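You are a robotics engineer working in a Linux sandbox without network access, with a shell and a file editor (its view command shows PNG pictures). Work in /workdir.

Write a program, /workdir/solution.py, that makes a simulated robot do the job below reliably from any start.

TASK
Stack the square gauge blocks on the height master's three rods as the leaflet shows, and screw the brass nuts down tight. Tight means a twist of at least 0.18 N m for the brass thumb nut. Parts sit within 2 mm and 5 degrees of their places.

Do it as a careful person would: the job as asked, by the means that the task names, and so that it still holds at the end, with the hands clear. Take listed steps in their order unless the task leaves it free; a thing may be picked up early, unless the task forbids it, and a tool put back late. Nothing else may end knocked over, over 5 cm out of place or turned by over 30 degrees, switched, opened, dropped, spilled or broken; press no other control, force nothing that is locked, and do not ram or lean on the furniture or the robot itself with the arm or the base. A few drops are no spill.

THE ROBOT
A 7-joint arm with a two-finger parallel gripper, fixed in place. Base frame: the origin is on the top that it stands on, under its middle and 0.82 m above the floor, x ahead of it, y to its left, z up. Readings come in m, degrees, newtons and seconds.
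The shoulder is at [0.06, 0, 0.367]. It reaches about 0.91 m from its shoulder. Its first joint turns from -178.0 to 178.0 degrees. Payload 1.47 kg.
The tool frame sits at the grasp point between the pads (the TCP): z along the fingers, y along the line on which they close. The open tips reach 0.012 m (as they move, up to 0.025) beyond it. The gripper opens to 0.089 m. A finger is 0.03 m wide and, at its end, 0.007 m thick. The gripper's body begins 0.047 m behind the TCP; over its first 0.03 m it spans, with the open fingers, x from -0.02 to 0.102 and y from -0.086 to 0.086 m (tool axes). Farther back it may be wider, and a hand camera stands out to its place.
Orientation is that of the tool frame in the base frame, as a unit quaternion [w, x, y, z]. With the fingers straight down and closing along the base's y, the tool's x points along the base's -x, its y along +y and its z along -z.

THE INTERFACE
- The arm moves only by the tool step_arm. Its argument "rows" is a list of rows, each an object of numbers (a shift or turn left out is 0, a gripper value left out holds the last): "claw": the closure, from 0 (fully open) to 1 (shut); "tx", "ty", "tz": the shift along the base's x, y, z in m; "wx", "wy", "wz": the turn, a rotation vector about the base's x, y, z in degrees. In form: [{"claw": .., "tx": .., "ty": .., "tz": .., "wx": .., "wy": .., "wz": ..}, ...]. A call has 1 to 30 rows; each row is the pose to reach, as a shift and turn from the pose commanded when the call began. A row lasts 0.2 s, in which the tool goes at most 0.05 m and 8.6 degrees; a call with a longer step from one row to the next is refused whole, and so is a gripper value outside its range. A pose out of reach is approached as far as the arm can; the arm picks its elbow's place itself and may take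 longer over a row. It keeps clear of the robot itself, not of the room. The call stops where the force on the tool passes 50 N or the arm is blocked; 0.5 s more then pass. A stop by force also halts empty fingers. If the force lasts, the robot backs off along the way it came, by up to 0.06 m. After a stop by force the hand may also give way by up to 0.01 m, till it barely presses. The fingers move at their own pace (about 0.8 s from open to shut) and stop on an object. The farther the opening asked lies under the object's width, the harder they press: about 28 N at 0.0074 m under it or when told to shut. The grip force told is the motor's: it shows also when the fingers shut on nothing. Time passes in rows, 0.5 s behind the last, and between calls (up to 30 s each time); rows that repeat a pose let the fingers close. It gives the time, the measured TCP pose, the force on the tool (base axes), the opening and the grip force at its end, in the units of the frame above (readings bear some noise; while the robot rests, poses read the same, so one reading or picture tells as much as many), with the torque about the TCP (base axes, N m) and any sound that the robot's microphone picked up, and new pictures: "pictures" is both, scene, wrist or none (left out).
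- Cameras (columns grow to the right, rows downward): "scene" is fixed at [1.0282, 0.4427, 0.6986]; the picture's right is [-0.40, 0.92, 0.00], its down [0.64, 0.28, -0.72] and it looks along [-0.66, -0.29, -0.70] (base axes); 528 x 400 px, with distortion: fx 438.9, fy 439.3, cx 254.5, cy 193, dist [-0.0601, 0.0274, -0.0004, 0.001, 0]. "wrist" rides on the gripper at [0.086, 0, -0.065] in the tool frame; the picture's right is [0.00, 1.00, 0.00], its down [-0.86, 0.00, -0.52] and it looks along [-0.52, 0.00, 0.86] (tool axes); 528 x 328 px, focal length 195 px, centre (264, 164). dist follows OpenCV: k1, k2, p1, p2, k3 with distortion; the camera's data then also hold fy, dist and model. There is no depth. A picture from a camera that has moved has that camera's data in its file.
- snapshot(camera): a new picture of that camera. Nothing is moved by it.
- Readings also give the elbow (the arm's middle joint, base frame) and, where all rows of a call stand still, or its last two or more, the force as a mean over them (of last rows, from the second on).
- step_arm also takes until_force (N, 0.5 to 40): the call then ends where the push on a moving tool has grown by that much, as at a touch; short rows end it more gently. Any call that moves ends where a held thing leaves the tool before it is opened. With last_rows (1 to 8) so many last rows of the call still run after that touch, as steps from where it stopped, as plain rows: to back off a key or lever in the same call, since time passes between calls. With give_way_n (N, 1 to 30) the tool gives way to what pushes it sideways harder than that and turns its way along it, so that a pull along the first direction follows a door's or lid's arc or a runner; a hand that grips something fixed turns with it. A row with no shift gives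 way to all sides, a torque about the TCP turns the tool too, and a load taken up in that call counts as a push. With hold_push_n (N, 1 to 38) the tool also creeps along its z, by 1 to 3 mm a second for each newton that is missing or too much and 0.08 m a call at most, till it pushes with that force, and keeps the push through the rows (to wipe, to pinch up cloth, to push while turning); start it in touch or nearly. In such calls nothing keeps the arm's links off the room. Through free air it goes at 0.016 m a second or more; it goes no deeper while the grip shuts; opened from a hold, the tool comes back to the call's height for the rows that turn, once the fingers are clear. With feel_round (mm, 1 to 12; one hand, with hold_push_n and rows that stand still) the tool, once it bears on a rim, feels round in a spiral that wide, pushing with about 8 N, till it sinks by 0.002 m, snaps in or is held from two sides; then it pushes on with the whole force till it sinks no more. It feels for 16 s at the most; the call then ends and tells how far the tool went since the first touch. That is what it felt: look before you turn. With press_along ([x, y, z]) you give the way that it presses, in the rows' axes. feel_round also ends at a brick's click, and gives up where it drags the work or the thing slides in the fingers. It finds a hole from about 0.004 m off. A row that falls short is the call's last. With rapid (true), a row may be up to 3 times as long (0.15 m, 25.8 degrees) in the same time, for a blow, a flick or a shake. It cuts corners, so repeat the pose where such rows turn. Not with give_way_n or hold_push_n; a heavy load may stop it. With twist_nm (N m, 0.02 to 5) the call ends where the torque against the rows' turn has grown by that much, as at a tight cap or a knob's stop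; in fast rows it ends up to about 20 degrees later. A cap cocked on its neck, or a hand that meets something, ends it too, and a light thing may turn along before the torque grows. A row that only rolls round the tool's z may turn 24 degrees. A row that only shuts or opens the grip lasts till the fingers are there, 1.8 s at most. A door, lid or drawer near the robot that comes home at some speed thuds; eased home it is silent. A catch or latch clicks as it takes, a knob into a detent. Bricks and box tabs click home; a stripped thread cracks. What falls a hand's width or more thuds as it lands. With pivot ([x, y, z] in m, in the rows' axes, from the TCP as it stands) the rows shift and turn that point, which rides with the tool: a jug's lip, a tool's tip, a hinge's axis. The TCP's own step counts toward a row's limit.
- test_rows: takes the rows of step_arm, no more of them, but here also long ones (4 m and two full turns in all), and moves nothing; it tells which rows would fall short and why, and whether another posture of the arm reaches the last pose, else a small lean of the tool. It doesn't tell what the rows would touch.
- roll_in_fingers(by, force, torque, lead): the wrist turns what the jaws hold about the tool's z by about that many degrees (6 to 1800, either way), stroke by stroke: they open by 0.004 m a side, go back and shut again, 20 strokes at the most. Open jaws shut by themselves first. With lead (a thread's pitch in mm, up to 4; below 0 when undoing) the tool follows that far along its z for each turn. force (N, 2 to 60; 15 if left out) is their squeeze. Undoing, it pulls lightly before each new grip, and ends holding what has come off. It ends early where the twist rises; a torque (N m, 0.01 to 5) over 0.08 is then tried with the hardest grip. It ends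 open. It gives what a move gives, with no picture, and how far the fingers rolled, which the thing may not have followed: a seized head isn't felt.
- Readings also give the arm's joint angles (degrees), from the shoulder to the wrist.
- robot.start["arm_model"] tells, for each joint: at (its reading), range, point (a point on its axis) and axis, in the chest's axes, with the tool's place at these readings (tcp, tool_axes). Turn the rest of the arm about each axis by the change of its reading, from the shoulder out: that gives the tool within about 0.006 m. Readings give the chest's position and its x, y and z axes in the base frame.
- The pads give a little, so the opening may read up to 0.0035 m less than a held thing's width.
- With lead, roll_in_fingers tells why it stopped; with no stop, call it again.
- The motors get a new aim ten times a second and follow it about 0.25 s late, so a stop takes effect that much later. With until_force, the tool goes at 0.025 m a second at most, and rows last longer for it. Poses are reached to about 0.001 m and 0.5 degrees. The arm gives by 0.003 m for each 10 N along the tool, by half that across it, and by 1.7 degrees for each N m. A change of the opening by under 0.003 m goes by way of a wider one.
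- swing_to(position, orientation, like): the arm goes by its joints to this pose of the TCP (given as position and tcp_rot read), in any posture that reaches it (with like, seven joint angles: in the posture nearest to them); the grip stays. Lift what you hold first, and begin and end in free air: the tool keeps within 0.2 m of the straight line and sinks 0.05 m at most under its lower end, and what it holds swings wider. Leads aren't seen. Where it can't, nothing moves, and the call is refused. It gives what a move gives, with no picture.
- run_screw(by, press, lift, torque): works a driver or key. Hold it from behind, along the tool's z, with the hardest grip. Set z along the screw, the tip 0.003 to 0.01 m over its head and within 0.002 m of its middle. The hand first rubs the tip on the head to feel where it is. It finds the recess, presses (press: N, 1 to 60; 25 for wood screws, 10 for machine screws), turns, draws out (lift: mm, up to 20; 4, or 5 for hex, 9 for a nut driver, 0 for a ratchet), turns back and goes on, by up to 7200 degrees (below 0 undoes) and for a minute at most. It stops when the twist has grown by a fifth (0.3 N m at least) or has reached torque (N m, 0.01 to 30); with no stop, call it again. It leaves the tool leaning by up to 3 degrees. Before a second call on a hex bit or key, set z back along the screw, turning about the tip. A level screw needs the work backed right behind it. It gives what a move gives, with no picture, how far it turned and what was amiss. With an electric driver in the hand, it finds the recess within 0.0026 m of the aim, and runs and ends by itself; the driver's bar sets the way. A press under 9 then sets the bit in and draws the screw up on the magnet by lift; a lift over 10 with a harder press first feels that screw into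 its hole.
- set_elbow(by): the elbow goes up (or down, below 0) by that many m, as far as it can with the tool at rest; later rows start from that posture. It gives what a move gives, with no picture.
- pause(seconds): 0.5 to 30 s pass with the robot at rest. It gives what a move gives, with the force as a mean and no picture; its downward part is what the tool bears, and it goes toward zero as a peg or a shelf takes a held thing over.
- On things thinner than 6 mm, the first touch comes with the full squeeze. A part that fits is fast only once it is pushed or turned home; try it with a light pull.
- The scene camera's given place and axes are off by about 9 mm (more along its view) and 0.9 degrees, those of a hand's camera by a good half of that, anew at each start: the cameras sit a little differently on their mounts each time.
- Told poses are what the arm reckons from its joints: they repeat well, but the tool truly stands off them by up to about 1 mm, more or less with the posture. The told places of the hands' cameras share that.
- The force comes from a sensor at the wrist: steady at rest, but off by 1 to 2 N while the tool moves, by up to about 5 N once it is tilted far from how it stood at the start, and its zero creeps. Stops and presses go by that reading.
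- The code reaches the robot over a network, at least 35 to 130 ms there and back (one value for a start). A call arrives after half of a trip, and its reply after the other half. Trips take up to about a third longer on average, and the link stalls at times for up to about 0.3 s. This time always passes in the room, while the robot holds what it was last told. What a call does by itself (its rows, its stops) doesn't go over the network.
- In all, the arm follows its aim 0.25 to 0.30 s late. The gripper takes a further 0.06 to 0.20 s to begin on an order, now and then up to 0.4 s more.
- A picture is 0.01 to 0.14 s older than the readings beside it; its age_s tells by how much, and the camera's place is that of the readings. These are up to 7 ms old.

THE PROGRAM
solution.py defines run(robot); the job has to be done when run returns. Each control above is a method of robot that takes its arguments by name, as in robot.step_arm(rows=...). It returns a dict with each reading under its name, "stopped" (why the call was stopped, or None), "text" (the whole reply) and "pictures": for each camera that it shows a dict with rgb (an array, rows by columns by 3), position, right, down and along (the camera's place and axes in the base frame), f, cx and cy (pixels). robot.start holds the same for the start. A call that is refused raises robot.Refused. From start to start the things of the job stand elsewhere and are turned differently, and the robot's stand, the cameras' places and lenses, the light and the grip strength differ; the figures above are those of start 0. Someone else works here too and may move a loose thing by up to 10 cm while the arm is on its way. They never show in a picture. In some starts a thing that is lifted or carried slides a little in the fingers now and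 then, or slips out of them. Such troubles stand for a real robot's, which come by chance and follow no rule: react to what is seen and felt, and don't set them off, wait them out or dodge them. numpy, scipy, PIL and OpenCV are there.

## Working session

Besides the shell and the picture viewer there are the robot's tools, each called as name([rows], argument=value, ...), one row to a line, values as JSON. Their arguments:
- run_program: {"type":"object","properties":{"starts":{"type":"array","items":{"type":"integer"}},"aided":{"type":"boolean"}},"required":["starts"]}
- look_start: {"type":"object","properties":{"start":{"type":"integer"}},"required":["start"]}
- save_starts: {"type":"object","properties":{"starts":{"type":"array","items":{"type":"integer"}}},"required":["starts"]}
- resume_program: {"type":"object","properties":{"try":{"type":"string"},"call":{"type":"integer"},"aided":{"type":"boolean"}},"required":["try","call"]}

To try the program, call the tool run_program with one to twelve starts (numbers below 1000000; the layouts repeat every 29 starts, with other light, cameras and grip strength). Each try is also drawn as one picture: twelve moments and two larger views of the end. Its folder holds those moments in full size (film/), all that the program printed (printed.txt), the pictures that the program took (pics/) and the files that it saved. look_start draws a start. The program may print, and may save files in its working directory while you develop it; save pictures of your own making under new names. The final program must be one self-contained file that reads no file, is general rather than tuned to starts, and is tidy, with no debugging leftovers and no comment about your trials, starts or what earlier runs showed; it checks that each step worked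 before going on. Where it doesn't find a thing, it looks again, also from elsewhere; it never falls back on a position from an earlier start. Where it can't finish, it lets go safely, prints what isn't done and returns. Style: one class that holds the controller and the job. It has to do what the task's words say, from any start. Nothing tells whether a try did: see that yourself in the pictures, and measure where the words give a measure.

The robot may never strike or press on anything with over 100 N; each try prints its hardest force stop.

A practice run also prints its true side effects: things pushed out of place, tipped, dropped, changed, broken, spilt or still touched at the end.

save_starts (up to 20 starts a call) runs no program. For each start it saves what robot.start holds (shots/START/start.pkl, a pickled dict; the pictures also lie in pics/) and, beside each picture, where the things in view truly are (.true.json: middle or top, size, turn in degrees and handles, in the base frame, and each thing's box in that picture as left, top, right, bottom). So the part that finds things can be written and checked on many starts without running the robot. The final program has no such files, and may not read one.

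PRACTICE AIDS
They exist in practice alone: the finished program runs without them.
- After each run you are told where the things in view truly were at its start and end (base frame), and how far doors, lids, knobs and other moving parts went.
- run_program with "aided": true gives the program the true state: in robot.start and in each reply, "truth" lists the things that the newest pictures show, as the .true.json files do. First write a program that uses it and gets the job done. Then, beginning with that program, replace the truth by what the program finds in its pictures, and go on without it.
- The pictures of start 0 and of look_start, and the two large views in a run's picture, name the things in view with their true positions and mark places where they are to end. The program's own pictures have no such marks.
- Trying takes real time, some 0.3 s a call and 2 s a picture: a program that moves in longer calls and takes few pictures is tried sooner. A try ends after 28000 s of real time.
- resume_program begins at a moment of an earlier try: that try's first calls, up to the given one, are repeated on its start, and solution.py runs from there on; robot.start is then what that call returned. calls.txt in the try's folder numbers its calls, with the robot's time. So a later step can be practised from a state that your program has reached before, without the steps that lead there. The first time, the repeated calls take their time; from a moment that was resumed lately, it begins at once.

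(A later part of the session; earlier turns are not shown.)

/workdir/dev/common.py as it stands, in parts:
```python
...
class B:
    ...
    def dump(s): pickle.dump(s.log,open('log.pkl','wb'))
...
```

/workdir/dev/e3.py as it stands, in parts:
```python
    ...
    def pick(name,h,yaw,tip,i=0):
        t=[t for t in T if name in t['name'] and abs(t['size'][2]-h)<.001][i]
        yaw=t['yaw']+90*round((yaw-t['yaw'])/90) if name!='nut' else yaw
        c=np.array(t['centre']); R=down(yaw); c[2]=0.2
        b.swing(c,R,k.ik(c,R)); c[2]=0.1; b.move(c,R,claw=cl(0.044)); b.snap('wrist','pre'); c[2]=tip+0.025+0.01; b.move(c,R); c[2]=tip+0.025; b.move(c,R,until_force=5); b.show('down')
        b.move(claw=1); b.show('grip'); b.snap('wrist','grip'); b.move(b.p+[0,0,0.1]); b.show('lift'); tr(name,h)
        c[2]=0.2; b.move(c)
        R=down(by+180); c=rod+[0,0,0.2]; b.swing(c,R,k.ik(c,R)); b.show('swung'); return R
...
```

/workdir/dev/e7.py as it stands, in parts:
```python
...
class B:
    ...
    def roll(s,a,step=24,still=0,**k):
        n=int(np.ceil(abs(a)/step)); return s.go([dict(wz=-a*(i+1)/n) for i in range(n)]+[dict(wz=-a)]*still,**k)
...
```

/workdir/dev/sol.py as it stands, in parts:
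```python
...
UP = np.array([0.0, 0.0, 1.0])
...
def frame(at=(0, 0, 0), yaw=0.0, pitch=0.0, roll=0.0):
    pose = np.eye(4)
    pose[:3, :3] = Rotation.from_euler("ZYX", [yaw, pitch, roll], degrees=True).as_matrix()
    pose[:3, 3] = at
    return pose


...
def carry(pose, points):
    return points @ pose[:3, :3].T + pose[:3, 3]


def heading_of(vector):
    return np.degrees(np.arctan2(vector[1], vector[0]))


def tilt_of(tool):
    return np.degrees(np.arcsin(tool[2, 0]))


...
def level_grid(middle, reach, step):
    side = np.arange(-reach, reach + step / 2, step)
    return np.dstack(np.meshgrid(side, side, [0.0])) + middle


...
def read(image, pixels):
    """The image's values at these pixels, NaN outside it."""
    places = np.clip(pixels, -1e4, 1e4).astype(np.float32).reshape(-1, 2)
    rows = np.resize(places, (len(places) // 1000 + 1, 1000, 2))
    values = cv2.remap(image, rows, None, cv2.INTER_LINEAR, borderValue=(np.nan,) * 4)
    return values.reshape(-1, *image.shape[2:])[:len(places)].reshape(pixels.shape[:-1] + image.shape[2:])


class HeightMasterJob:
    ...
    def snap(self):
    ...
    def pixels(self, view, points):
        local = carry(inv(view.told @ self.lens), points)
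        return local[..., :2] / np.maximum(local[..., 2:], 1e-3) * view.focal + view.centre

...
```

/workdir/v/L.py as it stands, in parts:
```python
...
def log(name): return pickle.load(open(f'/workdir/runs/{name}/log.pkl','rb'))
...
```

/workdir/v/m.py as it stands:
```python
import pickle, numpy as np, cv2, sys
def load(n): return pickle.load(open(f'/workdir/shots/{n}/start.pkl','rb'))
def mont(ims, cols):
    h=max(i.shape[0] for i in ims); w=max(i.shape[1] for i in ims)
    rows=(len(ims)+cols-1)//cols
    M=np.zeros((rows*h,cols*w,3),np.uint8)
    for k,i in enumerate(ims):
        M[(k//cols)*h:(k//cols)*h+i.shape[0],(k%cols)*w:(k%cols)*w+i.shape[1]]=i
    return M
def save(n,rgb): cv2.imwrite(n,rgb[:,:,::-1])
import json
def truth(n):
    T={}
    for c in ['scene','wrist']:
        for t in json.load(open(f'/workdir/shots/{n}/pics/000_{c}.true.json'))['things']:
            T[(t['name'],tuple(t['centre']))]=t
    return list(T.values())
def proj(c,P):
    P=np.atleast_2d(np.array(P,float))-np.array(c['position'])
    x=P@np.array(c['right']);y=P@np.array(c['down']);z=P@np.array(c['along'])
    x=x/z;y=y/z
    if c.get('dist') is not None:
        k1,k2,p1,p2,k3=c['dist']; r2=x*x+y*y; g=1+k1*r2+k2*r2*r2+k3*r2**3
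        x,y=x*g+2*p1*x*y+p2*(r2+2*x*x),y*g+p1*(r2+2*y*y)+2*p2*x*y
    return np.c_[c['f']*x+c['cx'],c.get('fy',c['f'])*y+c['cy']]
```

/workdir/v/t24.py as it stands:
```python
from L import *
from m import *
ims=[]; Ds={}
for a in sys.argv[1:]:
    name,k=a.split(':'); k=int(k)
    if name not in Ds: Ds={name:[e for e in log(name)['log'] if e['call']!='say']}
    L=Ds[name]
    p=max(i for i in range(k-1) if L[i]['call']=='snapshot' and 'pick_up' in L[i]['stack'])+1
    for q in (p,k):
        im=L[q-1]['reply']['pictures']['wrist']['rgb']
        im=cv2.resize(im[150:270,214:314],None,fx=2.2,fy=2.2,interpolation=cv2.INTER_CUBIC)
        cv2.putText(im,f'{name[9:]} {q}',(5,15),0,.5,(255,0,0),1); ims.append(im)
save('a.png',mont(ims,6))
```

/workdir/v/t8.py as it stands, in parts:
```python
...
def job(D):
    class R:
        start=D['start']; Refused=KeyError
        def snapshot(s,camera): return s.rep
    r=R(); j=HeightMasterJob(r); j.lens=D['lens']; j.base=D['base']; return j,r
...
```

View /workdir/v/a.png

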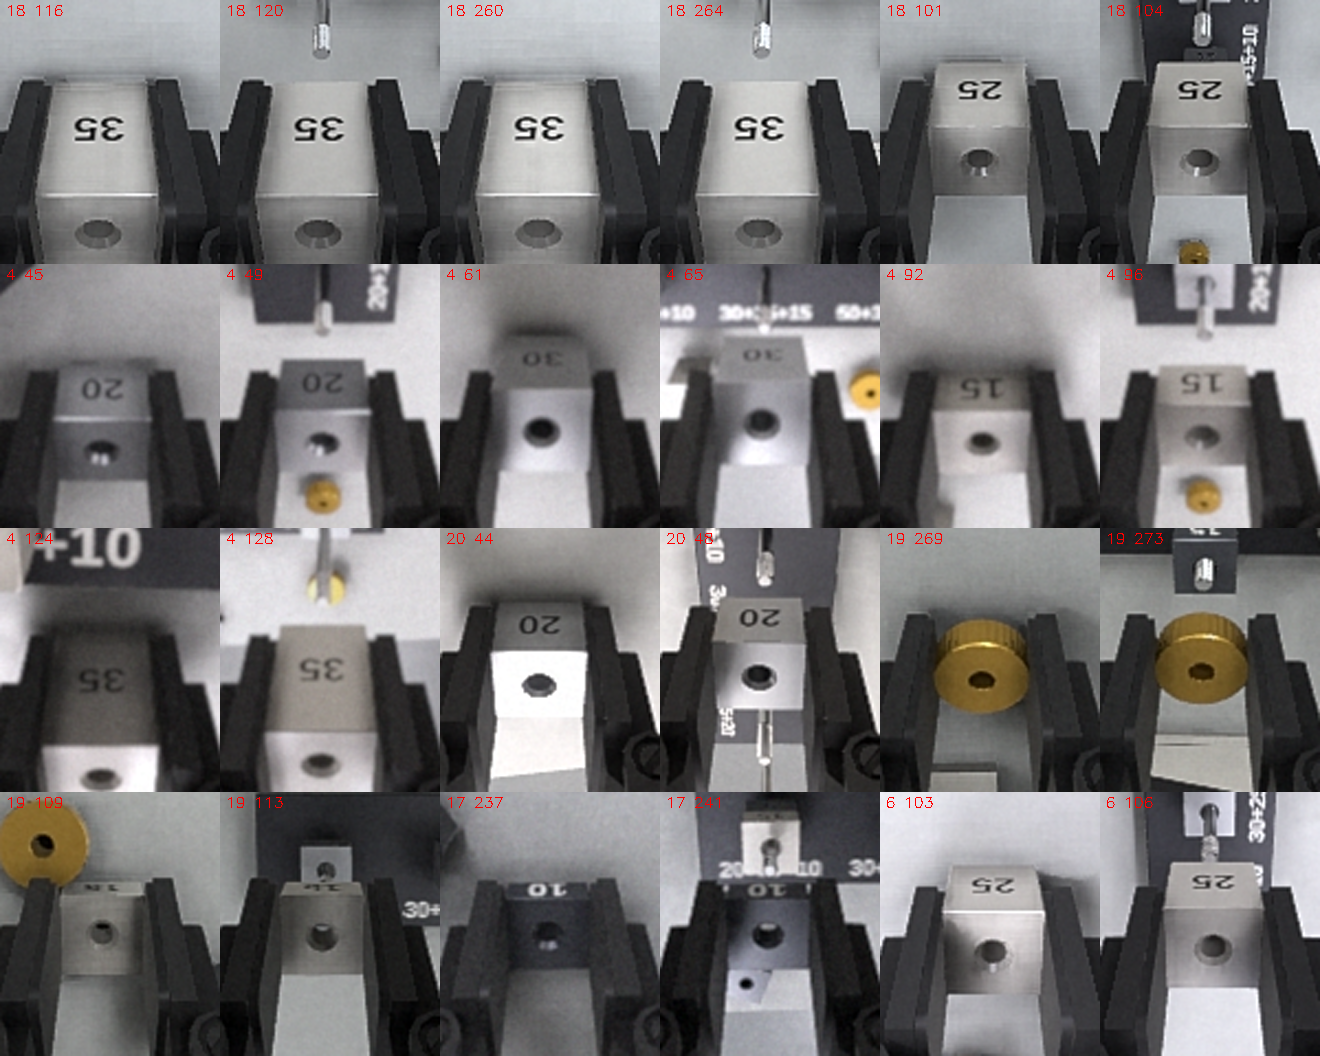

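```bash
cd /workdir/v; python - <<'E'
from L import *
L=[e for e in log('023_start4')['log'] if e['call']!='say']
for k in (44,45,46,47,48,49):
    e=L[k-1]; print(k,e['call'],e['reply'].keys() if k in(45,) else '', [(t['name'],t['centre']) for t in e['reply'].get('truth',[])][:20])
print(L[48]['reply']['truth'][:3])
E
cat t8.py
```

```text
44 step_arm  [('master base', [0.425, 0.255, 0.07]), ('square steel block', [0.306, 0.158, 0.01]), ('square ceramic block', [0.617, 0.331, 0.008]), ('square carbide block', [0.49, 0.147, 0.005]), ('square steel block', [0.49, 0.473, 0.015]), ('square ceramic block', [0.586, 0.278, 0.013]), ('square carbide block', [0.358, 0.3, 0.008]), ('square steel block', [0.692, 0.419, 0.025]), ('square ceramic block', [0.443, 0.166, 0.018]), ('square carbide block', [0.492, 0.39, 0.01]), ('brass thumb nut', [0.224, 0.075, 0.007]), ('brass thumb nut', [0.533, 0.238, 0.007]), ('brass thumb nut', [0.533, 0.362, 0.007]), ('leaflet', [0.255, 0.485, 0.133])]
45 snapshot dict_keys(['stopped', 'text', 'taken', 'truth', 'pictures']) [('master base', [0.425, 0.255, 0.07]), ('square steel block', [0.306, 0.158, 0.01]), ('square ceramic block', [0.617, 0.331, 0.008]), ('square carbide block', [0.49, 0.147, 0.005]), ('square steel block', [0.49, 0.473, 0.015]), ('square ceramic block', [0.586, 0.278, 0.013]), ('square carbide block', [0.358, 0.3, 0.008]), ('square steel block', [0.692, 0.419, 0.025]), ('square ceramic block', [0.443, 0.166, 0.018]), ('square carbide block', [0.492, 0.39, 0.01]), ('brass thumb nut', [0.224, 0.075, 0.007]), ('brass thumb nut', [0.533, 0.238, 0.007]), ('brass thumb nut', [0.533, 0.362, 0.007]), ('leaflet', [0.255, 0.485, 0.133])]
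46 step_arm  [('master base', [0.425, 0.255, 0.07]), ('square steel block', [0.304, 0.158, 0.08]), ('square ceramic block', [0.617, 0.331, 0.008]), ('square carbide block', [0.49, 0.147, 0.005]), ('square steel block', [0.49, 0.473, 0.015]), ('square ceramic block', [0.586, 0.278, 0.013]), ('square carbide block', [0.358, 0.3, 0.008]), ('square steel block', [0.692, 0.419, 0.025]), ('square ceramic block', [0.443, 0.166, 0.018]), ('square carbide block', [0.492, 0.39, 0.01]), ('brass thumb nut', [0.224, 0.075, 0.007]), ('brass thumb nut', [0.533, 0.238, 0.007]), ('brass thumb nut', [0.533, 0.362, 0.007]), ('leaflet', [0.255, 0.485, 0.133])]
47 swing_to  [('master base', [0.425, 0.255, 0.07]), ('square steel block', [0.374, 0.209, 0.158]), ('square ceramic block', [0.617, 0.331, 0.008]), ('square carbide block', [0.49, 0.147, 0.005]), ('square steel block', [0.49, 0.473, 0.015]), ('square ceramic block', [0.586, 0.278, 0.013]), ('square carbide block', [0.358, 0.3, 0.008]), ('square steel block', [0.692, 0.419, 0.025]), ('square ceramic block', [0.443, 0.166, 0.018]), ('square carbide block', [0.492, 0.39, 0.01]), ('brass thumb nut', [0.224, 0.075, 0.007]), ('brass thumb nut', [0.533, 0.238, 0.007]), ('brass thumb nut', [0.533, 0.362, 0.007]), ('leaflet', [0.255, 0.485, 0.133])]
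48 step_arm  [('master base', [0.425, 0.255, 0.07]), ('square steel block', [0.374, 0.208, 0.117]), ('square ceramic block', [0.617, 0.331, 0.008]), ('square carbide block', [0.49, 0.147, 0.005]), ('square steel block', [0.49, 0.473, 0.015]), ('square ceramic block', [0.586, 0.278, 0.013]), ('square carbide block', [0.358, 0.3, 0.008]), ('square steel block', [0.692, 0.419, 0.025]), ('square ceramic block', [0.443, 0.166, 0.018]), ('square carbide block', [0.492, 0.39, 0.01]), ('brass thumb nut', [0.224, 0.075, 0.007]), ('brass thumb nut', [0.533, 0.238, 0.007]), ('brass thumb nut', [0.533, 0.362, 0.007]), ('leaflet', [0.255, 0.485, 0.133])]
49 snapshot  [('master base', [0.425, 0.255, 0.07]), ('square steel block', [0.374, 0.208, 0.117]), ('square ceramic block', [0.617, 0.331, 0.008]), ('square carbide block', [0.49, 0.147, 0.005]), ('square steel block', [0.49, 0.473, 0.015]), ('square ceramic block', [0.586, 0.278, 0.013]), ('square carbide block', [0.358, 0.3, 0.008]), ('square steel block', [0.692, 0.419, 0.025]), ('square ceramic block', [0.443, 0.166, 0.018]), ('square carbide block', [0.492, 0.39, 0.01]), ('brass thumb nut', [0.224, 0.075, 0.007]), ('brass thumb nut', [0.533, 0.238, 0.007]), ('brass thumb nut', [0.533, 0.362, 0.007]), ('leaflet', [0.255, 0.485, 0.133])]
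[{'name': 'master base', 'centre': [0.425, 0.255, 0.07], 'size': [0.21, 0.072, 0.14], 'yaw': 43.0, 'tilt': 0, 'foot_top_z': [0.0, 0.14]}, {'name': 'square steel block', 'centre': [0.374, 0.208, 0.117], 'size': [0.024, 0.024, 0.02], 'yaw': 132.0, 'tilt': 2, 'foot_top_z': [0.106, 0.127]}, {'name': 'square ceramic block', 'centre': [0.617, 0.331, 0.008], 'size': [0.024, 0.024, 0.015], 'yaw': -4.0, 'tilt': 0, 'foot_top_z': [0.0, 0.015]}]
from L import *
from sol import *
warnings.simplefilter('ignore')
def job(D):
    class R:
        start=D['start']; Refused=KeyError
        def snapshot(s,camera): return s.rep
    r=R(); j=HeightMasterJob(r); j.lens=D['lens']; j.base=D['base']; return j,r
def view(j,r,e):
    r.rep=e['reply']; j.tool=camera_pose(r.rep['pictures']['wrist'])@inv(j.mount); j.gap=e['gap']; return j.snap()
if __name__=='__main__':
  for name in sys.argv[1:]:
    D=log(name); j,r=job(D); print(name,'lens',j.lens[:3,3]*1000,Rotation.from_matrix(j.lens[:3,:3]).as_rotvec(degrees=True),'base',j.base[:2,3],heading_of(j.base[:3,0]))
    for e in D['log']:
        if e['call']=='snapshot' and 'held_hole' in e['stack']:
            v=view(j,r,e); p=j.parts[e['part']]
            pose=j.tool@e['held']; bore=carry(pose,UP*(p.size[2]/2-.0008)); px=j.hole_near(v,bore,.015)
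            h=None if px is None else (carry(inv(pose),j.at_height(v,px,bore[2]))[:2]*1000).round(2)
            T=[t for t in e['reply']['truth'] if p.kind in t['name'] and norm(t['centre']-pose[:3,3])<.01]
            s=f"{e['part']} dtool {((j.tool-e['tool0'])[:3,3]*1000).round(1)} hole {h} true {(carry(inv(pose),np.array(T[0]['centre']))*1000).round(1) if T else None}"
            if 'allow_for_slide' in e['stack']: rod=j.rod_pose(p.rod,0)[:2,3]
            print(s)
        if e['call']=='step_arm' and 'lower_over_rod' in e['stack']:
            j.note(e['reply']); pose=j.tool@e['held']; b=carry(pose,-UP*p.size[2]/2)
            print('       ',((b[:2]-rod)*1000).round(1),round((b[2]-RODS[p.rod][1])*1000,1),np.round(j.force,1),'S' if j.stopped else '', 'FEEL' if 'feel_round' in e['kw'] else '')
```

```bash
cd /workdir/v; cat > t25.py <<'E'
from t8 import *
import glob
out=[]
for f in sorted(glob.glob('/workdir/runs/*_start*/log.pkl')):
    name=f.split('/')[-2]
    if name[:3] not in ('015','023'): continue
    D=log(name); L=[e for e in D['log'] if e['call']!='say']; j,r=job(D); pick=None
    for k,e in enumerate(L):
        if e['call']!='snapshot' or e['held'] is None: continue
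        p=j.parts[e['part']]; pose=e['tool0']@e['held']
        T=min([t for t in e['reply']['truth'] if p.kind in t['name']],key=lambda t:norm(t['centre']-pose[:3,3]),default=None)
        rec=dict(name=name,k=k+1,pic=e['reply']['pictures']['wrist'],tool=e['tool0'],held=e['held'],gap=e['gap'],lens=e['lens'],part=e['part'],true=T,start=None)
        if 'pick_up' in e['stack']: pick=rec
        elif pick and pick['part']==e['part']:
            out.append((pick,rec,{k:D['start'][k] for k in D['start'] if k!='truth'} if not out or out[-1][0]['name']!=name else None)); pick=None
pickle.dump(out,open('pairs.pkl','wb'))
print(len(out))
E
python t25.py; ls -la pairs.pkl
cat > t26.py <<'E'
from t8 import *
P=pickle.load(open('pairs.pkl','rb'))
for a,b,st in P:
    if not (a['true'] and b['true']): continue
    ia=carry(inv(a['tool']@b['held']),np.array(a['true']['centre']))*1000
    ib=carry(inv(b['tool']@b['held']),np.array(b['true']['centre']))*1000
    if abs(ib[2]-ia[2])>1.6 or b['true']['tilt']>2 or abs(ib-ia)[:2].max()>2: print(b['name'],b['k'],b['part'],round(tilt_of(b['tool'])),ia.round(1),ib.round(1),b['true']['tilt'])
E
python t26.py
```

```text
228
-rw-r--r-- 1 agent agent 262838039 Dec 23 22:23 pairs.pkl
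015_start10 60 1 0 [-1.3  2.2  0. ] [-2.2 -0.  -0.3] 0
015_start10 113 4 0 [ 0.7 -0.8  0.5] [ 0.7  0.3 -1.8] 0
015_start11 215 9 0 [-1.1 -0.6  0. ] [-0.9 -0.  -1.8] 1
015_start2 81 2 24 [0.6 1.9 0. ] [ 0.6 -0.2 -0.3] 0
023_start19 273 10 0 [-0.7 -0.  -0. ] [-1. -1. -3.] 0
023_start20 48 0 0 [ 0.2  0.2 -0. ] [ 0.6 -0.2 -2. ] 2
023_start4 49 0 0 [-0.2  0.3 -0. ] [-0.3  0.1 -2.4] 2
023_start4 65 1 12 [ 0.5 -0.4  0. ] [-0.7  0.6 -2.3] 3
023_start4 96 3 0 [-0.2  0.1  0.5] [ 0.3  0.1 -2.9] 0
023_start4 128 5 0 [ 0.5 -0.6  0.5] [ 0.3  0.2 -3.6] 0
023_start6 106 4 12 [-1.7 -1.   0.5] [ 0.3 -0.2 -2.7] 1
023_start7 91 3 0 [-0.3  0.2  0.5] [-0.9  0.  -2.5] 0
023_start7 106 4 0 [-1.6 -0.4  0.5] [-1.3 -0.1 -1.9] 0
```

```bash
cd /workdir/v; cat > t26.py <<'E'
from t8 import *
P=pickle.load(open('pairs.pkl','rb'))
R=[]
for a,b,st in P:
    if not (a['true'] and b['true']): continue
    e0=carry(inv(b['tool']@a['held']),np.array(b['true']['centre']))*1000
    e1=carry(inv(b['tool']@b['held']),np.array(b['true']['centre']))*1000
    R.append(np.r_[e0[:2],e1[:2],b['part'],tilt_of(b['tool'])])
R=np.array(R)
print('mean',R.mean(0)); print('rms',np.sqrt((R**2).mean(0))); print('max',np.abs(R).max(0)); print(np.percentile(np.abs(R),95,axis=0))
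for m,n in ((R[:,5]<5,'upright'),(R[:,5]>5,'tilted'),(R[:,4]>8,'nuts')): print(n,m.sum(),R[m].mean(0),R[m].std(0))
E
python t26.py
```

```text
mean [-0.1177  0.1167  0.031   0.183   5.1974  5.3413]
rms [ 0.8436  0.6139  0.8204  0.6611  6.2355 11.0603]
max [ 3.06    1.7495  2.7035  1.8861 11.     44.7114]
[ 1.7839  1.1835  1.6607  1.4133 11.     24.061 ]
upright 167 [-0.1458  0.1222  0.0617  0.2103  5.515   0.0155] [0.8175 0.6223 0.8458 0.6591 3.3514 0.1594]
tilted 61 [-0.041   0.1015 -0.0532  0.1085  4.3279 19.9217] [0.8777 0.5451 0.7377 0.5583 3.547  7.7647]
nuts 51 [-0.0806 -0.0255  0.0121 -0.0015 10.      4.2111] [0.6569 0.6491 0.7428 0.6728 0.8165 8.4117]
```

```bash
cd /workdir/v; cat > t27.py <<'E'
from t8 import *
P=pickle.load(open('pairs.pkl','rb'))
def mk(j,r,rec):
    r.rep=dict(pictures=dict(wrist=rec['pic'])); j.tool=rec['tool']; j.gap=rec['gap']; j.lens=rec['lens']; return j.snap()
def rim(part,hole):
    ang=np.radians(np.arange(0,360,15)); c=np.c_[np.cos(ang),np.sin(ang),0*ang]
    front=c[np.abs(c[:,1])<0.6]
    if part.is_nut: outer,n=front*part.size[0]/2,front
    else: n=np.sign(front)*(1,0,0); outer=n*part.size[0]/2+front*(0,0.014,0)
    return np.vstack([outer,c*hole])+UP*part.size[2]/2,np.vstack([n,c]),len(outer)
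def scores(j,v,part,held,shifts,hole,d=0.0006):
    pts,n,k=rim(part,hole)
    pose=v.told@inv(j.mount)@held
    probes=pts[None,:,None]+shifts[:,None,None]+n[None,:,None]*np.array([-d,d])[:,None]
    val=np.log(read(v.grey,j.pixels(v,carry(pose,probes)))+20)
    s=np.sqrt(np.abs(val[...,1]-val[...,0]))
    return s[:,:k].mean(1),s[:,k:].mean(1)
if __name__=='__main__':
  R=[]
  for a,b,st in P:
    if st: j,r=job(dict(start=st,lens=None,base=None))
    if not (a['true'] and b['true']): continue
    part=j.parts[a['part']]; va,vb=mk(j,r,a),mk(j,r,b)
    xs=np.arange(-0.004,0.0041,0.0002); zs=np.arange(0,0.0121,0.00025)
    hole=0.0033 if part.is_nut else 0.005
    o,h=scores(j,va,part,a['held'],np.outer(xs,(1,0,0)),hole)
    row=[]
    for s in (o,h,o+h): row.append(xs[s.argmax()]*1000)
    held=a['held']@frame((row[2]/1000,0,0))
    o,h=scores(j,vb,part,held,np.outer(zs,(0,0,-1)),hole)
    for s in (o,h,o+h): row.append(zs[s.argmax()]*1000)
    e0=carry(inv(b['tool']@a['held']),np.array(b['true']['centre']))*1000
    ea=carry(inv(a['tool']@a['held']),np.array(a['true']['centre']))*1000
    R.append(row+[e0[0],ea[2]-e0[2],a['part'],tilt_of(b['tool'])])
    if abs(row[5]-R[-1][7])>1.5 or abs(row[2]-e0[0])>1.6 or R[-1][7]>1.7: print(b['name'],b['k'],np.round(R[-1],1))
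  R=np.array(R)
  print('x err',[(round((R[:,i]-R[:,6]).mean(),2),round((R[:,i]-R[:,6]).std(),2)) for i in range(3)],R[:,6].std())
  print('z err',[(round((R[:,i]-R[:,7]).mean(),2),round((R[:,i]-R[:,7]).std(),2)) for i in range(3,6)])
E
python t27.py
```

```text
015_start10 60 [ 1.6  0.4  0.4  1.   0.2  1.  -2.1  0.3  1.  -0. ]
015_start10 80 [ 0.8  0.2  0.6  0.5  0.   0.5 -1.3  0.2  2.  24.3]
015_start10 113 [ 1.   0.8  1.   2.5  2.   2.5  0.5  2.3  4.  -0.1]
015_start10 187 [ 2.2  1.   2.   0.2  0.   0.  -0.3  0.3  8.  -0.3]
015_start11 215 [ 1.   0.8  1.  10.8  1.5  1.5 -0.6  1.8  9.  -0.2]
015_start2 199 [ 1.8  0.8  1.8  0.   0.   0.   0.  -0.   8.  -0.2]
015_start2 389 [ 1.8  1.6  1.8  0.   0.   0.  -0.7  0.1 11.  -0.1]
015_start4 66 [ 0.8 -0.4 -0.6  1.2  0.   1.2 -0.1 -0.4  0.  -0.1]
015_start4 246 [ 1.6  1.2  1.4  8.5  0.   0.  -0.6  0.1  9.   0.1]
015_start5 76 [-1.6 -1.6 -1.6  0.2  0.   0.   0.2  0.4  1.   0.4]
015_start8 77 [-2.  -2.  -2.   1.   0.   0.   0.1 -0.   1.  -0.1]
015_start9 401 [ 4.   1.8  1.8  4.5  7.2  7.2 -0.1  0.  11.  23.8]
023_start12 188 [ 0.4 -0.6  0.2  0.   0.   0.  -2.   0.1  8.  -0.2]
023_start12 203 [ 0.6  0.4  0.6  0.   0.   0.  -2.2  0.   9.  -0.2]
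023_start14 73 [-0.2 -1.2 -0.6 12.   0.   0.   2.  -0.   1.  11.8]
023_start14 124 [-1.2 -1.8 -1.4  9.8  0.   0.   0.6  0.7  4.  -0.1]
023_start14 142 [-0.8 -1.8 -1.   0.   0.   0.   1.4 -0.2  5.  11.9]
023_start14 191 [-0.8 -1.6 -1.   0.   0.   0.   1.3 -0.6  8.  -0.1]
023_start14 210 [-1.2 -1.2 -1.2  9.2  0.   0.   1.1 -0.3  9.  -0. ]
023_start14 274 [-0.6 -0.8 -0.6  9.   0.   0.   1.3 -0.5 10.  -0.1]
023_start15 92 [-0.4 -0.8 -0.4  0.   0.   0.   1.2  0.4  3.  -0.1]
023_start16 256 [ 1.2  0.8  1.   0.2  0.   0.  -1.4 -0.3 10.   0. ]
023_start19 273 [-0.8 -1.4 -1.   3.3  2.8  3.  -1.2  3.  10.   0. ]
023_start20 48 [ 0.8  0.4  0.6  2.5  2.5  2.5  0.2  2.   0.  -0.1]
023_start4 49 [-0.8 -0.6 -0.8  3.5  2.8  3.3 -0.4  2.4  0.   0.3]
023_start4 65 [ 0.6  0.   0.2 12.   3.3  2.8 -0.7  2.3  1.  12.2]
023_start4 96 [ 0.8  0.4  0.6  2.3  2.   2.   0.1  3.4  3.  -0.3]
023_start4 128 [ 0.8  0.2  0.4  3.3  3.3  3.3 -0.2  4.1  5.   0.1]
023_start6 106 [ 0.4 -0.8  0.4  1.8  0.   1.2  0.5  3.2  4.  12.1]
023_start7 91 [-0.6 -1.8 -0.8  1.5  1.2  1.5 -1.3  3.   3.  -0.1]
023_start7 106 [-1.  -0.6 -0.8  2.5  1.8  2.3 -1.2  2.4  4.   0.3]
x err [(np.float64(0.27), np.float64(1.03)), (np.float64(-0.27), np.float64(1.08)), (np.float64(0.03), np.float64(0.95))] 0.8353630901688139
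z err [(np.float64(1.88), np.float64(3.74)), (np.float64(0.08), np.float64(1.41)), (np.float64(-0.01), np.float64(0.75))]
```

```bash
cd /workdir/v; cat > t28.py <<'E'
from t27 import *
def edges(j,v,part,held,drop,mode):
    grid=level_grid((0,0,part.size[2]/2-drop),0.015,0.0005)
    grid=grid[np.abs(grid[:,0,1])<0.0085]
    plan=np.log(read(v.grey,j.pixels(v,carry(v.told@inv(j.mount)@held,grid)))+20)
    gy,gx=np.gradient(plan)
    if mode==0: f=np.sqrt(np.hypot(gx,gy))
    elif mode==1:
        g=gx+1j*gy; f=g*g/(np.abs(g)**1.5+1e-9)
    elif mode==2:
        g=gx+1j*gy; f=g*g/(np.abs(g)**2+0.02**2)
    elif mode==3:
        g=gx+1j*gy; f=g/(np.abs(g)+0.03)
    f=f-f.mean(); return f/norm(f)
R=[]
for a,b,st in P:
    if st: j,r=job(dict(start=st,lens=None,base=None))
    if not (a['true'] and b['true']): continue
    part=j.parts[a['part']]; va,vb=mk(j,r,a),mk(j,r,b)
    zs=np.arange(0,0.0121,0.0005); row=[]; sc=[]
    for mode in range(4):
        ref=edges(j,va,part,a['held'],0,mode)
        s=np.array([np.vdot(ref,edges(j,vb,part,a['held'],z,mode)).real for z in zs])
        row.append(zs[s.argmax()]*1000); sc.append(s.max())
    e0=carry(inv(b['tool']@a['held']),np.array(b['true']['centre']))*1000
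    ea=carry(inv(a['tool']@a['held']),np.array(a['true']['centre']))*1000
    R.append(row+[ea[2]-e0[2],a['part'],tilt_of(b['tool'])]+sc)
    if np.abs(np.array(row)-R[-1][4]).max()>1.5 or R[-1][4]>1.7: print(b['name'],b['k'],np.round(R[-1],2))
R=np.array(R)
print('z err',[(round((R[:,i]-R[:,4]).mean(),2),round((R[:,i]-R[:,4]).std(),2)) for i in range(4)], R[:,7:].min(0),np.percentile(R[:,7:],5,axis=0))
E
python t28.py
```

```text
015_start10 113 [ 2.    2.    2.    1.5   2.3   4.   -0.08  0.83  0.69  0.61  0.59]
015_start11 215 [ 1.5   1.5   1.5   1.5   1.81  9.   -0.15  0.91  0.72  0.64  0.74]
015_start2 302 [ 0.    0.    0.    2.5  -0.41 10.   11.86  0.84  0.67  0.51  0.29]
015_start9 401 [ 9.    7.    7.    0.    0.01 11.   23.82  0.08  0.05  0.04 -0.02]
023_start12 116 [ 0.5   0.    0.    3.    0.71  4.   11.93  0.59  0.41  0.32  0.29]
023_start14 53 [ 1.    1.    2.    2.    0.06  0.   34.88  0.21  0.19  0.16  0.17]
023_start15 45 [ 0.    0.    0.    9.   -0.07  0.   35.24  0.69  0.66  0.68  0.61]
023_start17 209 [ 0.    0.    0.    5.    0.1   4.   35.11  0.37  0.39  0.34  0.33]
023_start19 273 [ 3.    3.    3.    3.    3.   10.    0.    0.85  0.73  0.68  0.7 ]
023_start19 334 [ 0.    0.5   0.    1.5  -0.27 11.   12.05  0.65  0.56  0.49  0.38]
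023_start20 48 [ 2.5   3.    3.    2.5   2.    0.   -0.08  0.68  0.63  0.53  0.59]
023_start4 49 [2.5  2.5  2.5  2.   2.39 0.   0.32 0.68 0.43 0.41 0.38]
023_start4 65 [ 3.    3.5   3.    3.5   2.26  1.   12.17  0.86  0.79  0.76  0.85]
023_start4 96 [ 2.    2.5   2.5   3.    3.4   3.   -0.26  0.74  0.49  0.46  0.51]
023_start4 128 [3.5  3.5  3.5  3.   4.1  5.   0.1  0.85 0.78 0.79 0.82]
023_start6 106 [ 2.    2.    2.    2.5   3.21  4.   12.06  0.62  0.36  0.26  0.51]
023_start7 91 [ 2.    2.    2.    2.5   3.    3.   -0.1   0.72  0.51  0.52  0.54]
023_start7 106 [2.5  2.5  2.5  2.5  2.4  4.   0.26 0.75 0.65 0.64 0.83]
z err [(np.float64(-0.15), np.float64(0.78)), (np.float64(-0.15), np.float64(0.68)), (np.float64(-0.15), np.float64(0.68)), (np.float64(-0.04), np.float64(0.9))] [ 0.0771  0.0547  0.0445 -0.0246] [0.5874 0.4284 0.4137 0.3777]
```

```bash
cd /workdir/v; python t24.py 015_start9:401 023_start14:53 023_start17:209 023_start18:612 023_start15:45 023_start7:76; cd ..; python v/L.py 023_start12 322 345 | cut -c1-170
```

```text
322 p11 g/pick_up/glide [2] tx=13.3,ty=-6.6,tz=-69.2,wy=0.5,wz=0.4 until_force=6 | t514 [701.9, -307.1, 30.5] F[-0.2, 0.2, -0.3] Mz0.01 g36.0 
323 p11 g/pick_up/set_gap [1]   | t515 [701.9, -307.0, 30.4] F[0.0, 0.1, 0.1] Mz0.00 g26.0 
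324 p11 g/pick_up/snap snapshot
      # held_hole -> [-0.     -0.0001 -0.    ]
325 p11 g/pick_up [4] tx=-13.2,ty=6.7,tz=69.4  | t517 [689.4, -300.3, 99.6] F[-0.4, 0.0, -0.5] Mz0.01 g26.0 
      # pick_up -> True
326 p11 g/put_on_ro/g/approach/travel swing_to | t519 [482.8, -218.0, 200.7] F[-0.2, 0.1, -0.5] Mz0.01 g26.0 
      # approach -> True
327 p11 g/put_on_ro/snap snapshot
      # base_shows -> False
      # put_on_rod -> False
328 p11 g/put_down/g/approach/travel swing_to | t521 [689.2, -299.8, 99.3] F[-0.3, 0.3, -0.1] Mz0.00 g26.0 
      # approach -> True
329 p11 g/put_down/glide [2] tx=12.3,ty=-7.0,tz=-60.7,wy=-0.3,wz=-0.3 until_force=4 | t524 [701.5, -306.8, 38.4] F[-0.1, 0.2, -0.4] Mz0.00 g26.0 
330 p11 g/put_down [5] tz=-14.0 until_force=3 | t526 [701.8, -306.9, 30.5] F[-0.4, -0.1, 0.2] Mz0.02 g26.0 stopped in row 5: the force on the tool changed by as much a
331 p11 g/put_down/let_go/set_gap [1]   | t527 [701.8, -306.9, 30.4] F[-0.3, 0.0, 0.0] Mz0.01 g36.0 
332 p11 g/put_down/glide [2] tx=-12.6,ty=7.1,tz=68.9,wy=0.3  | t528 [688.1, -299.5, 99.8] F[-0.5, 0.0, 0.1] Mz0.02 g36.0 
      # put_down -> None
333 p11 g/refind_ba/look_roun/look/set_gap [1]   | t529 [688.3, -299.6, 99.1] F[-0.2, 0.3, -0.2] Mz0.00 g88.3 
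334 p11 g/refind_ba/look_roun/look/travel swing_to | t533 [403.7, -220.9, 217.5] F[0.0, -0.3, -0.3] Mz0.00 g88.3 
335 p11 g/refind_ba/look_roun/look/travel/glide [2] tx=-0.5,ty=-0.4,tz=-40.0  | t534 [403.1, -222.2, 177.9] F[-0.2, -0.2, -0.1] Mz0.00 g88.3 
336 p11 g/refind_ba/look_roun/look/snap snapshot
337 p11 g/refind_ba/look_roun/look/travel swing_to | t536 [403.1, -254.1, 164.4] F[-0.2, 0.2, 0.2] Mz0.01 g88.3 
338 p11 g/refind_ba/look_roun/look/snap snapshot
339 p11 g/refind_ba/look_roun/look/travel swing_to | t538 [428.4, -236.2, 197.2] F[-0.3, 0.2, -0.2] Mz0.01 g88.3 
340 p11 g/refind_ba/look_roun/look/snap snapshot
341 p11 g/refind_ba/look_roun/look/travel swing_to | t540 [457.9, -221.8, 163.5] F[-0.3, -0.1, -0.1] Mz0.01 g88.3 
342 p11 g/refind_ba/look_roun/look/snap snapshot
343 p11 g/refind_ba/look_roun/look/travel swing_to | t543 [430.6, -206.6, 197.5] F[-0.5, -0.1, 0.0] Mz0.00 g88.3 
344 p11 g/refind_ba/look_roun/look/snap snapshot
345 p11 g/refind_ba/look_roun/look/travel swing_to | t544 [408.3, -192.2, 175.5] F[-0.3, -0.1, 0.0] Mz0.00 g88.3 
```

View /workdir/v/a.png

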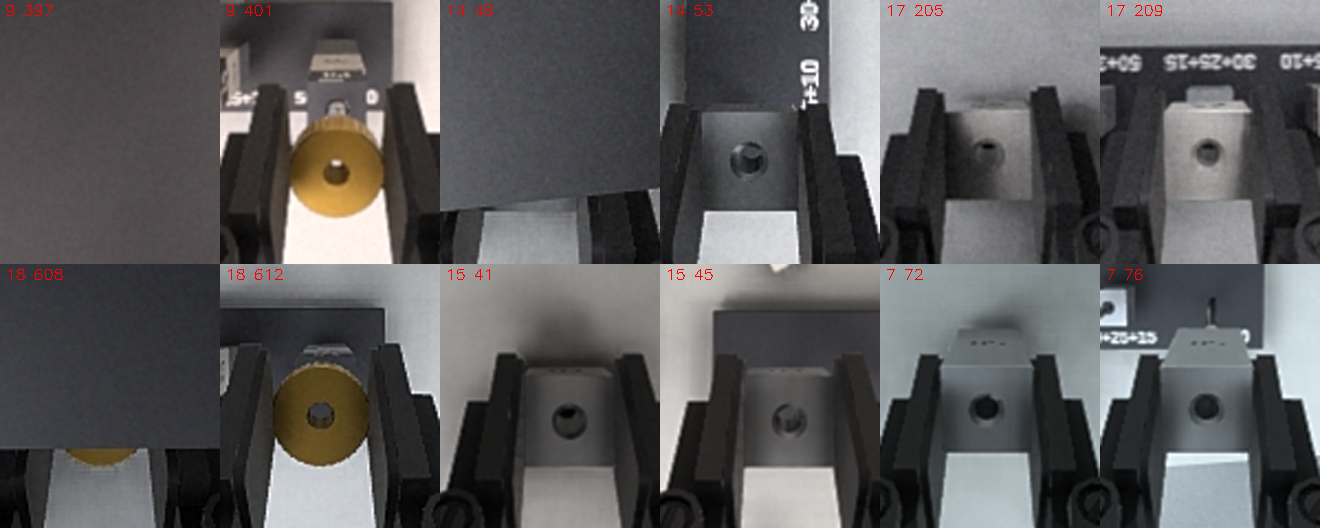

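```bash
cd /workdir/v; python - <<'E'
from t8 import *
import glob
D=log('023_start13'); L=[e for e in D['log'] if e['call']!='say']; j,r=job(D)
print(j.arm.limits)
for k in range(83,110):
    e=L[k]; rp=e.get('reply',{})
    if e['call']=='swing_to':
        T=frame(e['kw']['position']); T[:3,:3]=Rotation.from_quat(np.roll(e['kw']['orientation'],-1)).as_matrix()
        print(k+1,'swing',np.round(e['kw']['position'],3),'hd',round(heading_of(T[:3,0])),'tilt',round(tilt_of(T)),np.round(e['kw']['like']),e.get('refused',''))
    if 'joint angles' in rp: print(k+1,'   at',rp['position'],rp['joint angles'],rp['elbow'])
print([ (t['name'],t['centre'],t['yaw'],t['size']) for t in L[91]['reply']['truth'] if t['name'] in('leaflet','master base')])
for name,k in (('023_start14',50),('023_start20',180)):
    L=[e for e in log(name)['log'] if e['call']!='say']
    for e in L[k-2:k+2]:
        rp=e.get('reply',{})
        if e['call']=='swing_to':
            T=frame(e['kw']['position']); T[:3,:3]=Rotation.from_quat(np.roll(e['kw']['orientation'],-1)).as_matrix()
            print(name,'swing',np.round(e['kw']['position'],3),'hd',round(heading_of(T[:3,0])),'tilt',round(tilt_of(T)),np.round(e['kw']['like']),e.get('refused',''))
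        if 'joint angles' in rp: print('   at',rp['position'],rp['joint angles'],rp['elbow'], e['held'] is not None)
E
```

```text
[[-175. -116. -175.   -3. -175.  -95. -175.]
 [ 175.  118.  175.  181.  175.  178.  175.]]
84    at [0.1265, 0.3485, 0.1753] [75.6, -5.7, 3.8, 152.1, 0.3, 33.3, -1.1] [0.062, 0.0229, 0.664]
85 swing [0.235 0.355 0.16 ] hd 60 tilt 24 [121.   3. -44. 159.  51.  -6. -35.] 
85    at [0.2355, 0.3549, 0.1602] [103.6, 2.3, -26.7, 158.0, 57.6, -6.3, -41.6] [0.069, 0.063, 0.6579]
86    at [0.2355, 0.3554, 0.1191] [101.8, 15.7, -25.6, 142.4, 126.8, -0.2, -108.5] [0.057, 0.1271, 0.636]
88    at [0.2354, 0.3544, 0.1204] [101.3, 15.5, -24.6, 142.3, 125.9, -1.4, -107.1] [0.0569, 0.126, 0.637]
89    at [0.2493, 0.3785, 0.0557] [104.9, 33.1, -30.1, 134.5, 134.6, 9.7, -111.7] [0.0351, 0.198, 0.5881]
90    at [0.2493, 0.3786, 0.0558] [104.9, 33.1, -30.1, 134.5, 134.6, 9.6, -111.7] [0.0351, 0.198, 0.5881]
92    at [0.235, 0.3547, 0.1215] [103.9, 15.6, -27.0, 142.5, 126.1, -1.0, -107.4] [0.053, 0.1259, 0.637]
93 swing [0.104 0.283 0.266] hd -10 tilt 24 [ 98. -27.  -0. 154. -26.  63. 121.] it found no way there; nothing moved
94 swing [0.104 0.283 0.306] hd -10 tilt 24 [ 98. -31.   0. 150. -24.  70. 118.] it found no way there; nothing moved
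95    at [0.2352, 0.3549, 0.1605] [41.6, 9.0, 37.3, 143.0, 116.8, -14.4, -102.7] [0.104, 0.0822, 0.6501]
96 swing [0.104 0.283 0.266] hd -10 tilt 24 [ 98. -27.  -0. 154. -26.  63. 121.] it found no way there; nothing moved
97 swing [0.104 0.283 0.306] hd -10 tilt 24 [ 98. -31.   0. 150. -24.  70. 118.] it found no way there; nothing moved
98 swing [0.104 0.283 0.356] hd -10 tilt 24 [ 99. -33.   1. 144. -23.  79. 115.] it found no way there; nothing moved
99 swing [0.104 0.283 0.426] hd -10 tilt 24 [ 99. -34.   1. 133. -22.  89. 111.] it found no way there; nothing moved
100 swing [0.235 0.355 0.12 ] hd 60 tilt 24 [ 74.  11.  -8. 162.   4. -17.   2.] it found no way there; nothing moved
101 swing [0.235 0.355 0.16 ] hd 60 tilt 24 [121.   3. -44. 159.  51.  -6. -35.] it found no way there; nothing moved
102    at [0.2354, 0.355, 0.2005] [14.8, 6.8, 59.8, 135.6, 145.1, -20.6, -136.0] [0.1068, 0.0591, 0.655]
103 swing [0.235 0.355 0.12 ] hd 60 tilt 24 [ 74.  11.  -8. 162.   4. -17.   2.] it found no way there; nothing moved
104 swing [0.235 0.355 0.16 ] hd 60 tilt 24 [121.   3. -44. 159.  51.  -6. -35.] it found no way there; nothing moved
105    at [0.2351, 0.3547, 0.2409] [-17.7, 2.3, 87.1, 130.6, 165.6, -26.2, -159.5] [0.0901, 0.0459, 0.6599]
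106 swing [0.235 0.355 0.12 ] hd 60 tilt 24 [ 74.  11.  -8. 162.   4. -17.   2.] it found no way there; nothing moved
107 swing [0.235 0.355 0.16 ] hd 60 tilt 24 [121.   3. -44. 159.  51.  -6. -35.] it found no way there; nothing moved
108 swing [0.235 0.355 0.25 ] hd 60 tilt 24 [ 47. -21.  21. 160.  15.  16.  -6.] it found no way there; nothing moved
109    at [0.2351, 0.3552, 0.056] [31.7, 37.4, 41.2, 153.4, 42.5, -37.4, -40.2] [0.22, 0.1389, 0.5759]
110    at [0.235, 0.3552, 0.056] [31.7, 37.4, 41.2, 153.4, 42.4, -37.4, -40.2] [0.22, 0.1399, 0.576]
[('master base', [0.127, 0.348, 0.07], -100.0, [0.21, 0.072, 0.14]), ('leaflet', [-0.078, 0.494, 0.133], 79.0, [0.42, 0.193, 0.265])]
   at [0.2041, 0.0907, 0.0884] [-46.4, 13.8, 59.2, 161.5, 0.2, 44.5, -159.0] [0.159, -0.0389, 0.6451] True
023_start14 swing [0.339 0.281 0.182] hd 50 tilt 35 [ 34.  -0.   4. 169. -18. -24.   6.] it found no way there; nothing moved
023_start14 swing [0.339 0.281 0.182] hd 50 tilt 20 [ 82.  -7. -41. 160. -14.   6.   4.] 
   at [0.3394, 0.2808, 0.1827] [75.6, -6.8, -33.5, 160.0, -9.3, 6.1, 0.5] [0.0897, 0.0009, 0.663] True
   at [0.3397, 0.2812, 0.1421] [84.2, 18.8, -49.5, 165.1, -32.4, -38.4, 24.1] [0.112, 0.122, 0.6331] True
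   at [0.175, -0.2935, 0.2209] [-88.7, -15.1, 1.0, 154.4, 40.9, 55.1, 51.9] [0.06, 0.0259, 0.6642] True
023_start20 swing [ 0.589 -0.148  0.119] hd 90 tilt 57 [ -37.   58.    5.   76.   40.   86. -141.] it found no way there; nothing moved
   at [0.1748, -0.294, 0.2912] [-92.3, -23.9, 2.3, 149.5, 36.0, 67.4, 59.7] [0.0649, 0.071, 0.6562] True
023_start20 swing [ 0.589 -0.148  0.079] hd 90 tilt 57 [ -37.   63.    5.   73.   40.   84. -142.] 
   at [0.5894, -0.1472, 0.0787] [-37.8, 63.0, 6.8, 72.9, 39.1, 83.8, -141.5] [0.2891, -0.1698, 0.4539] True
```

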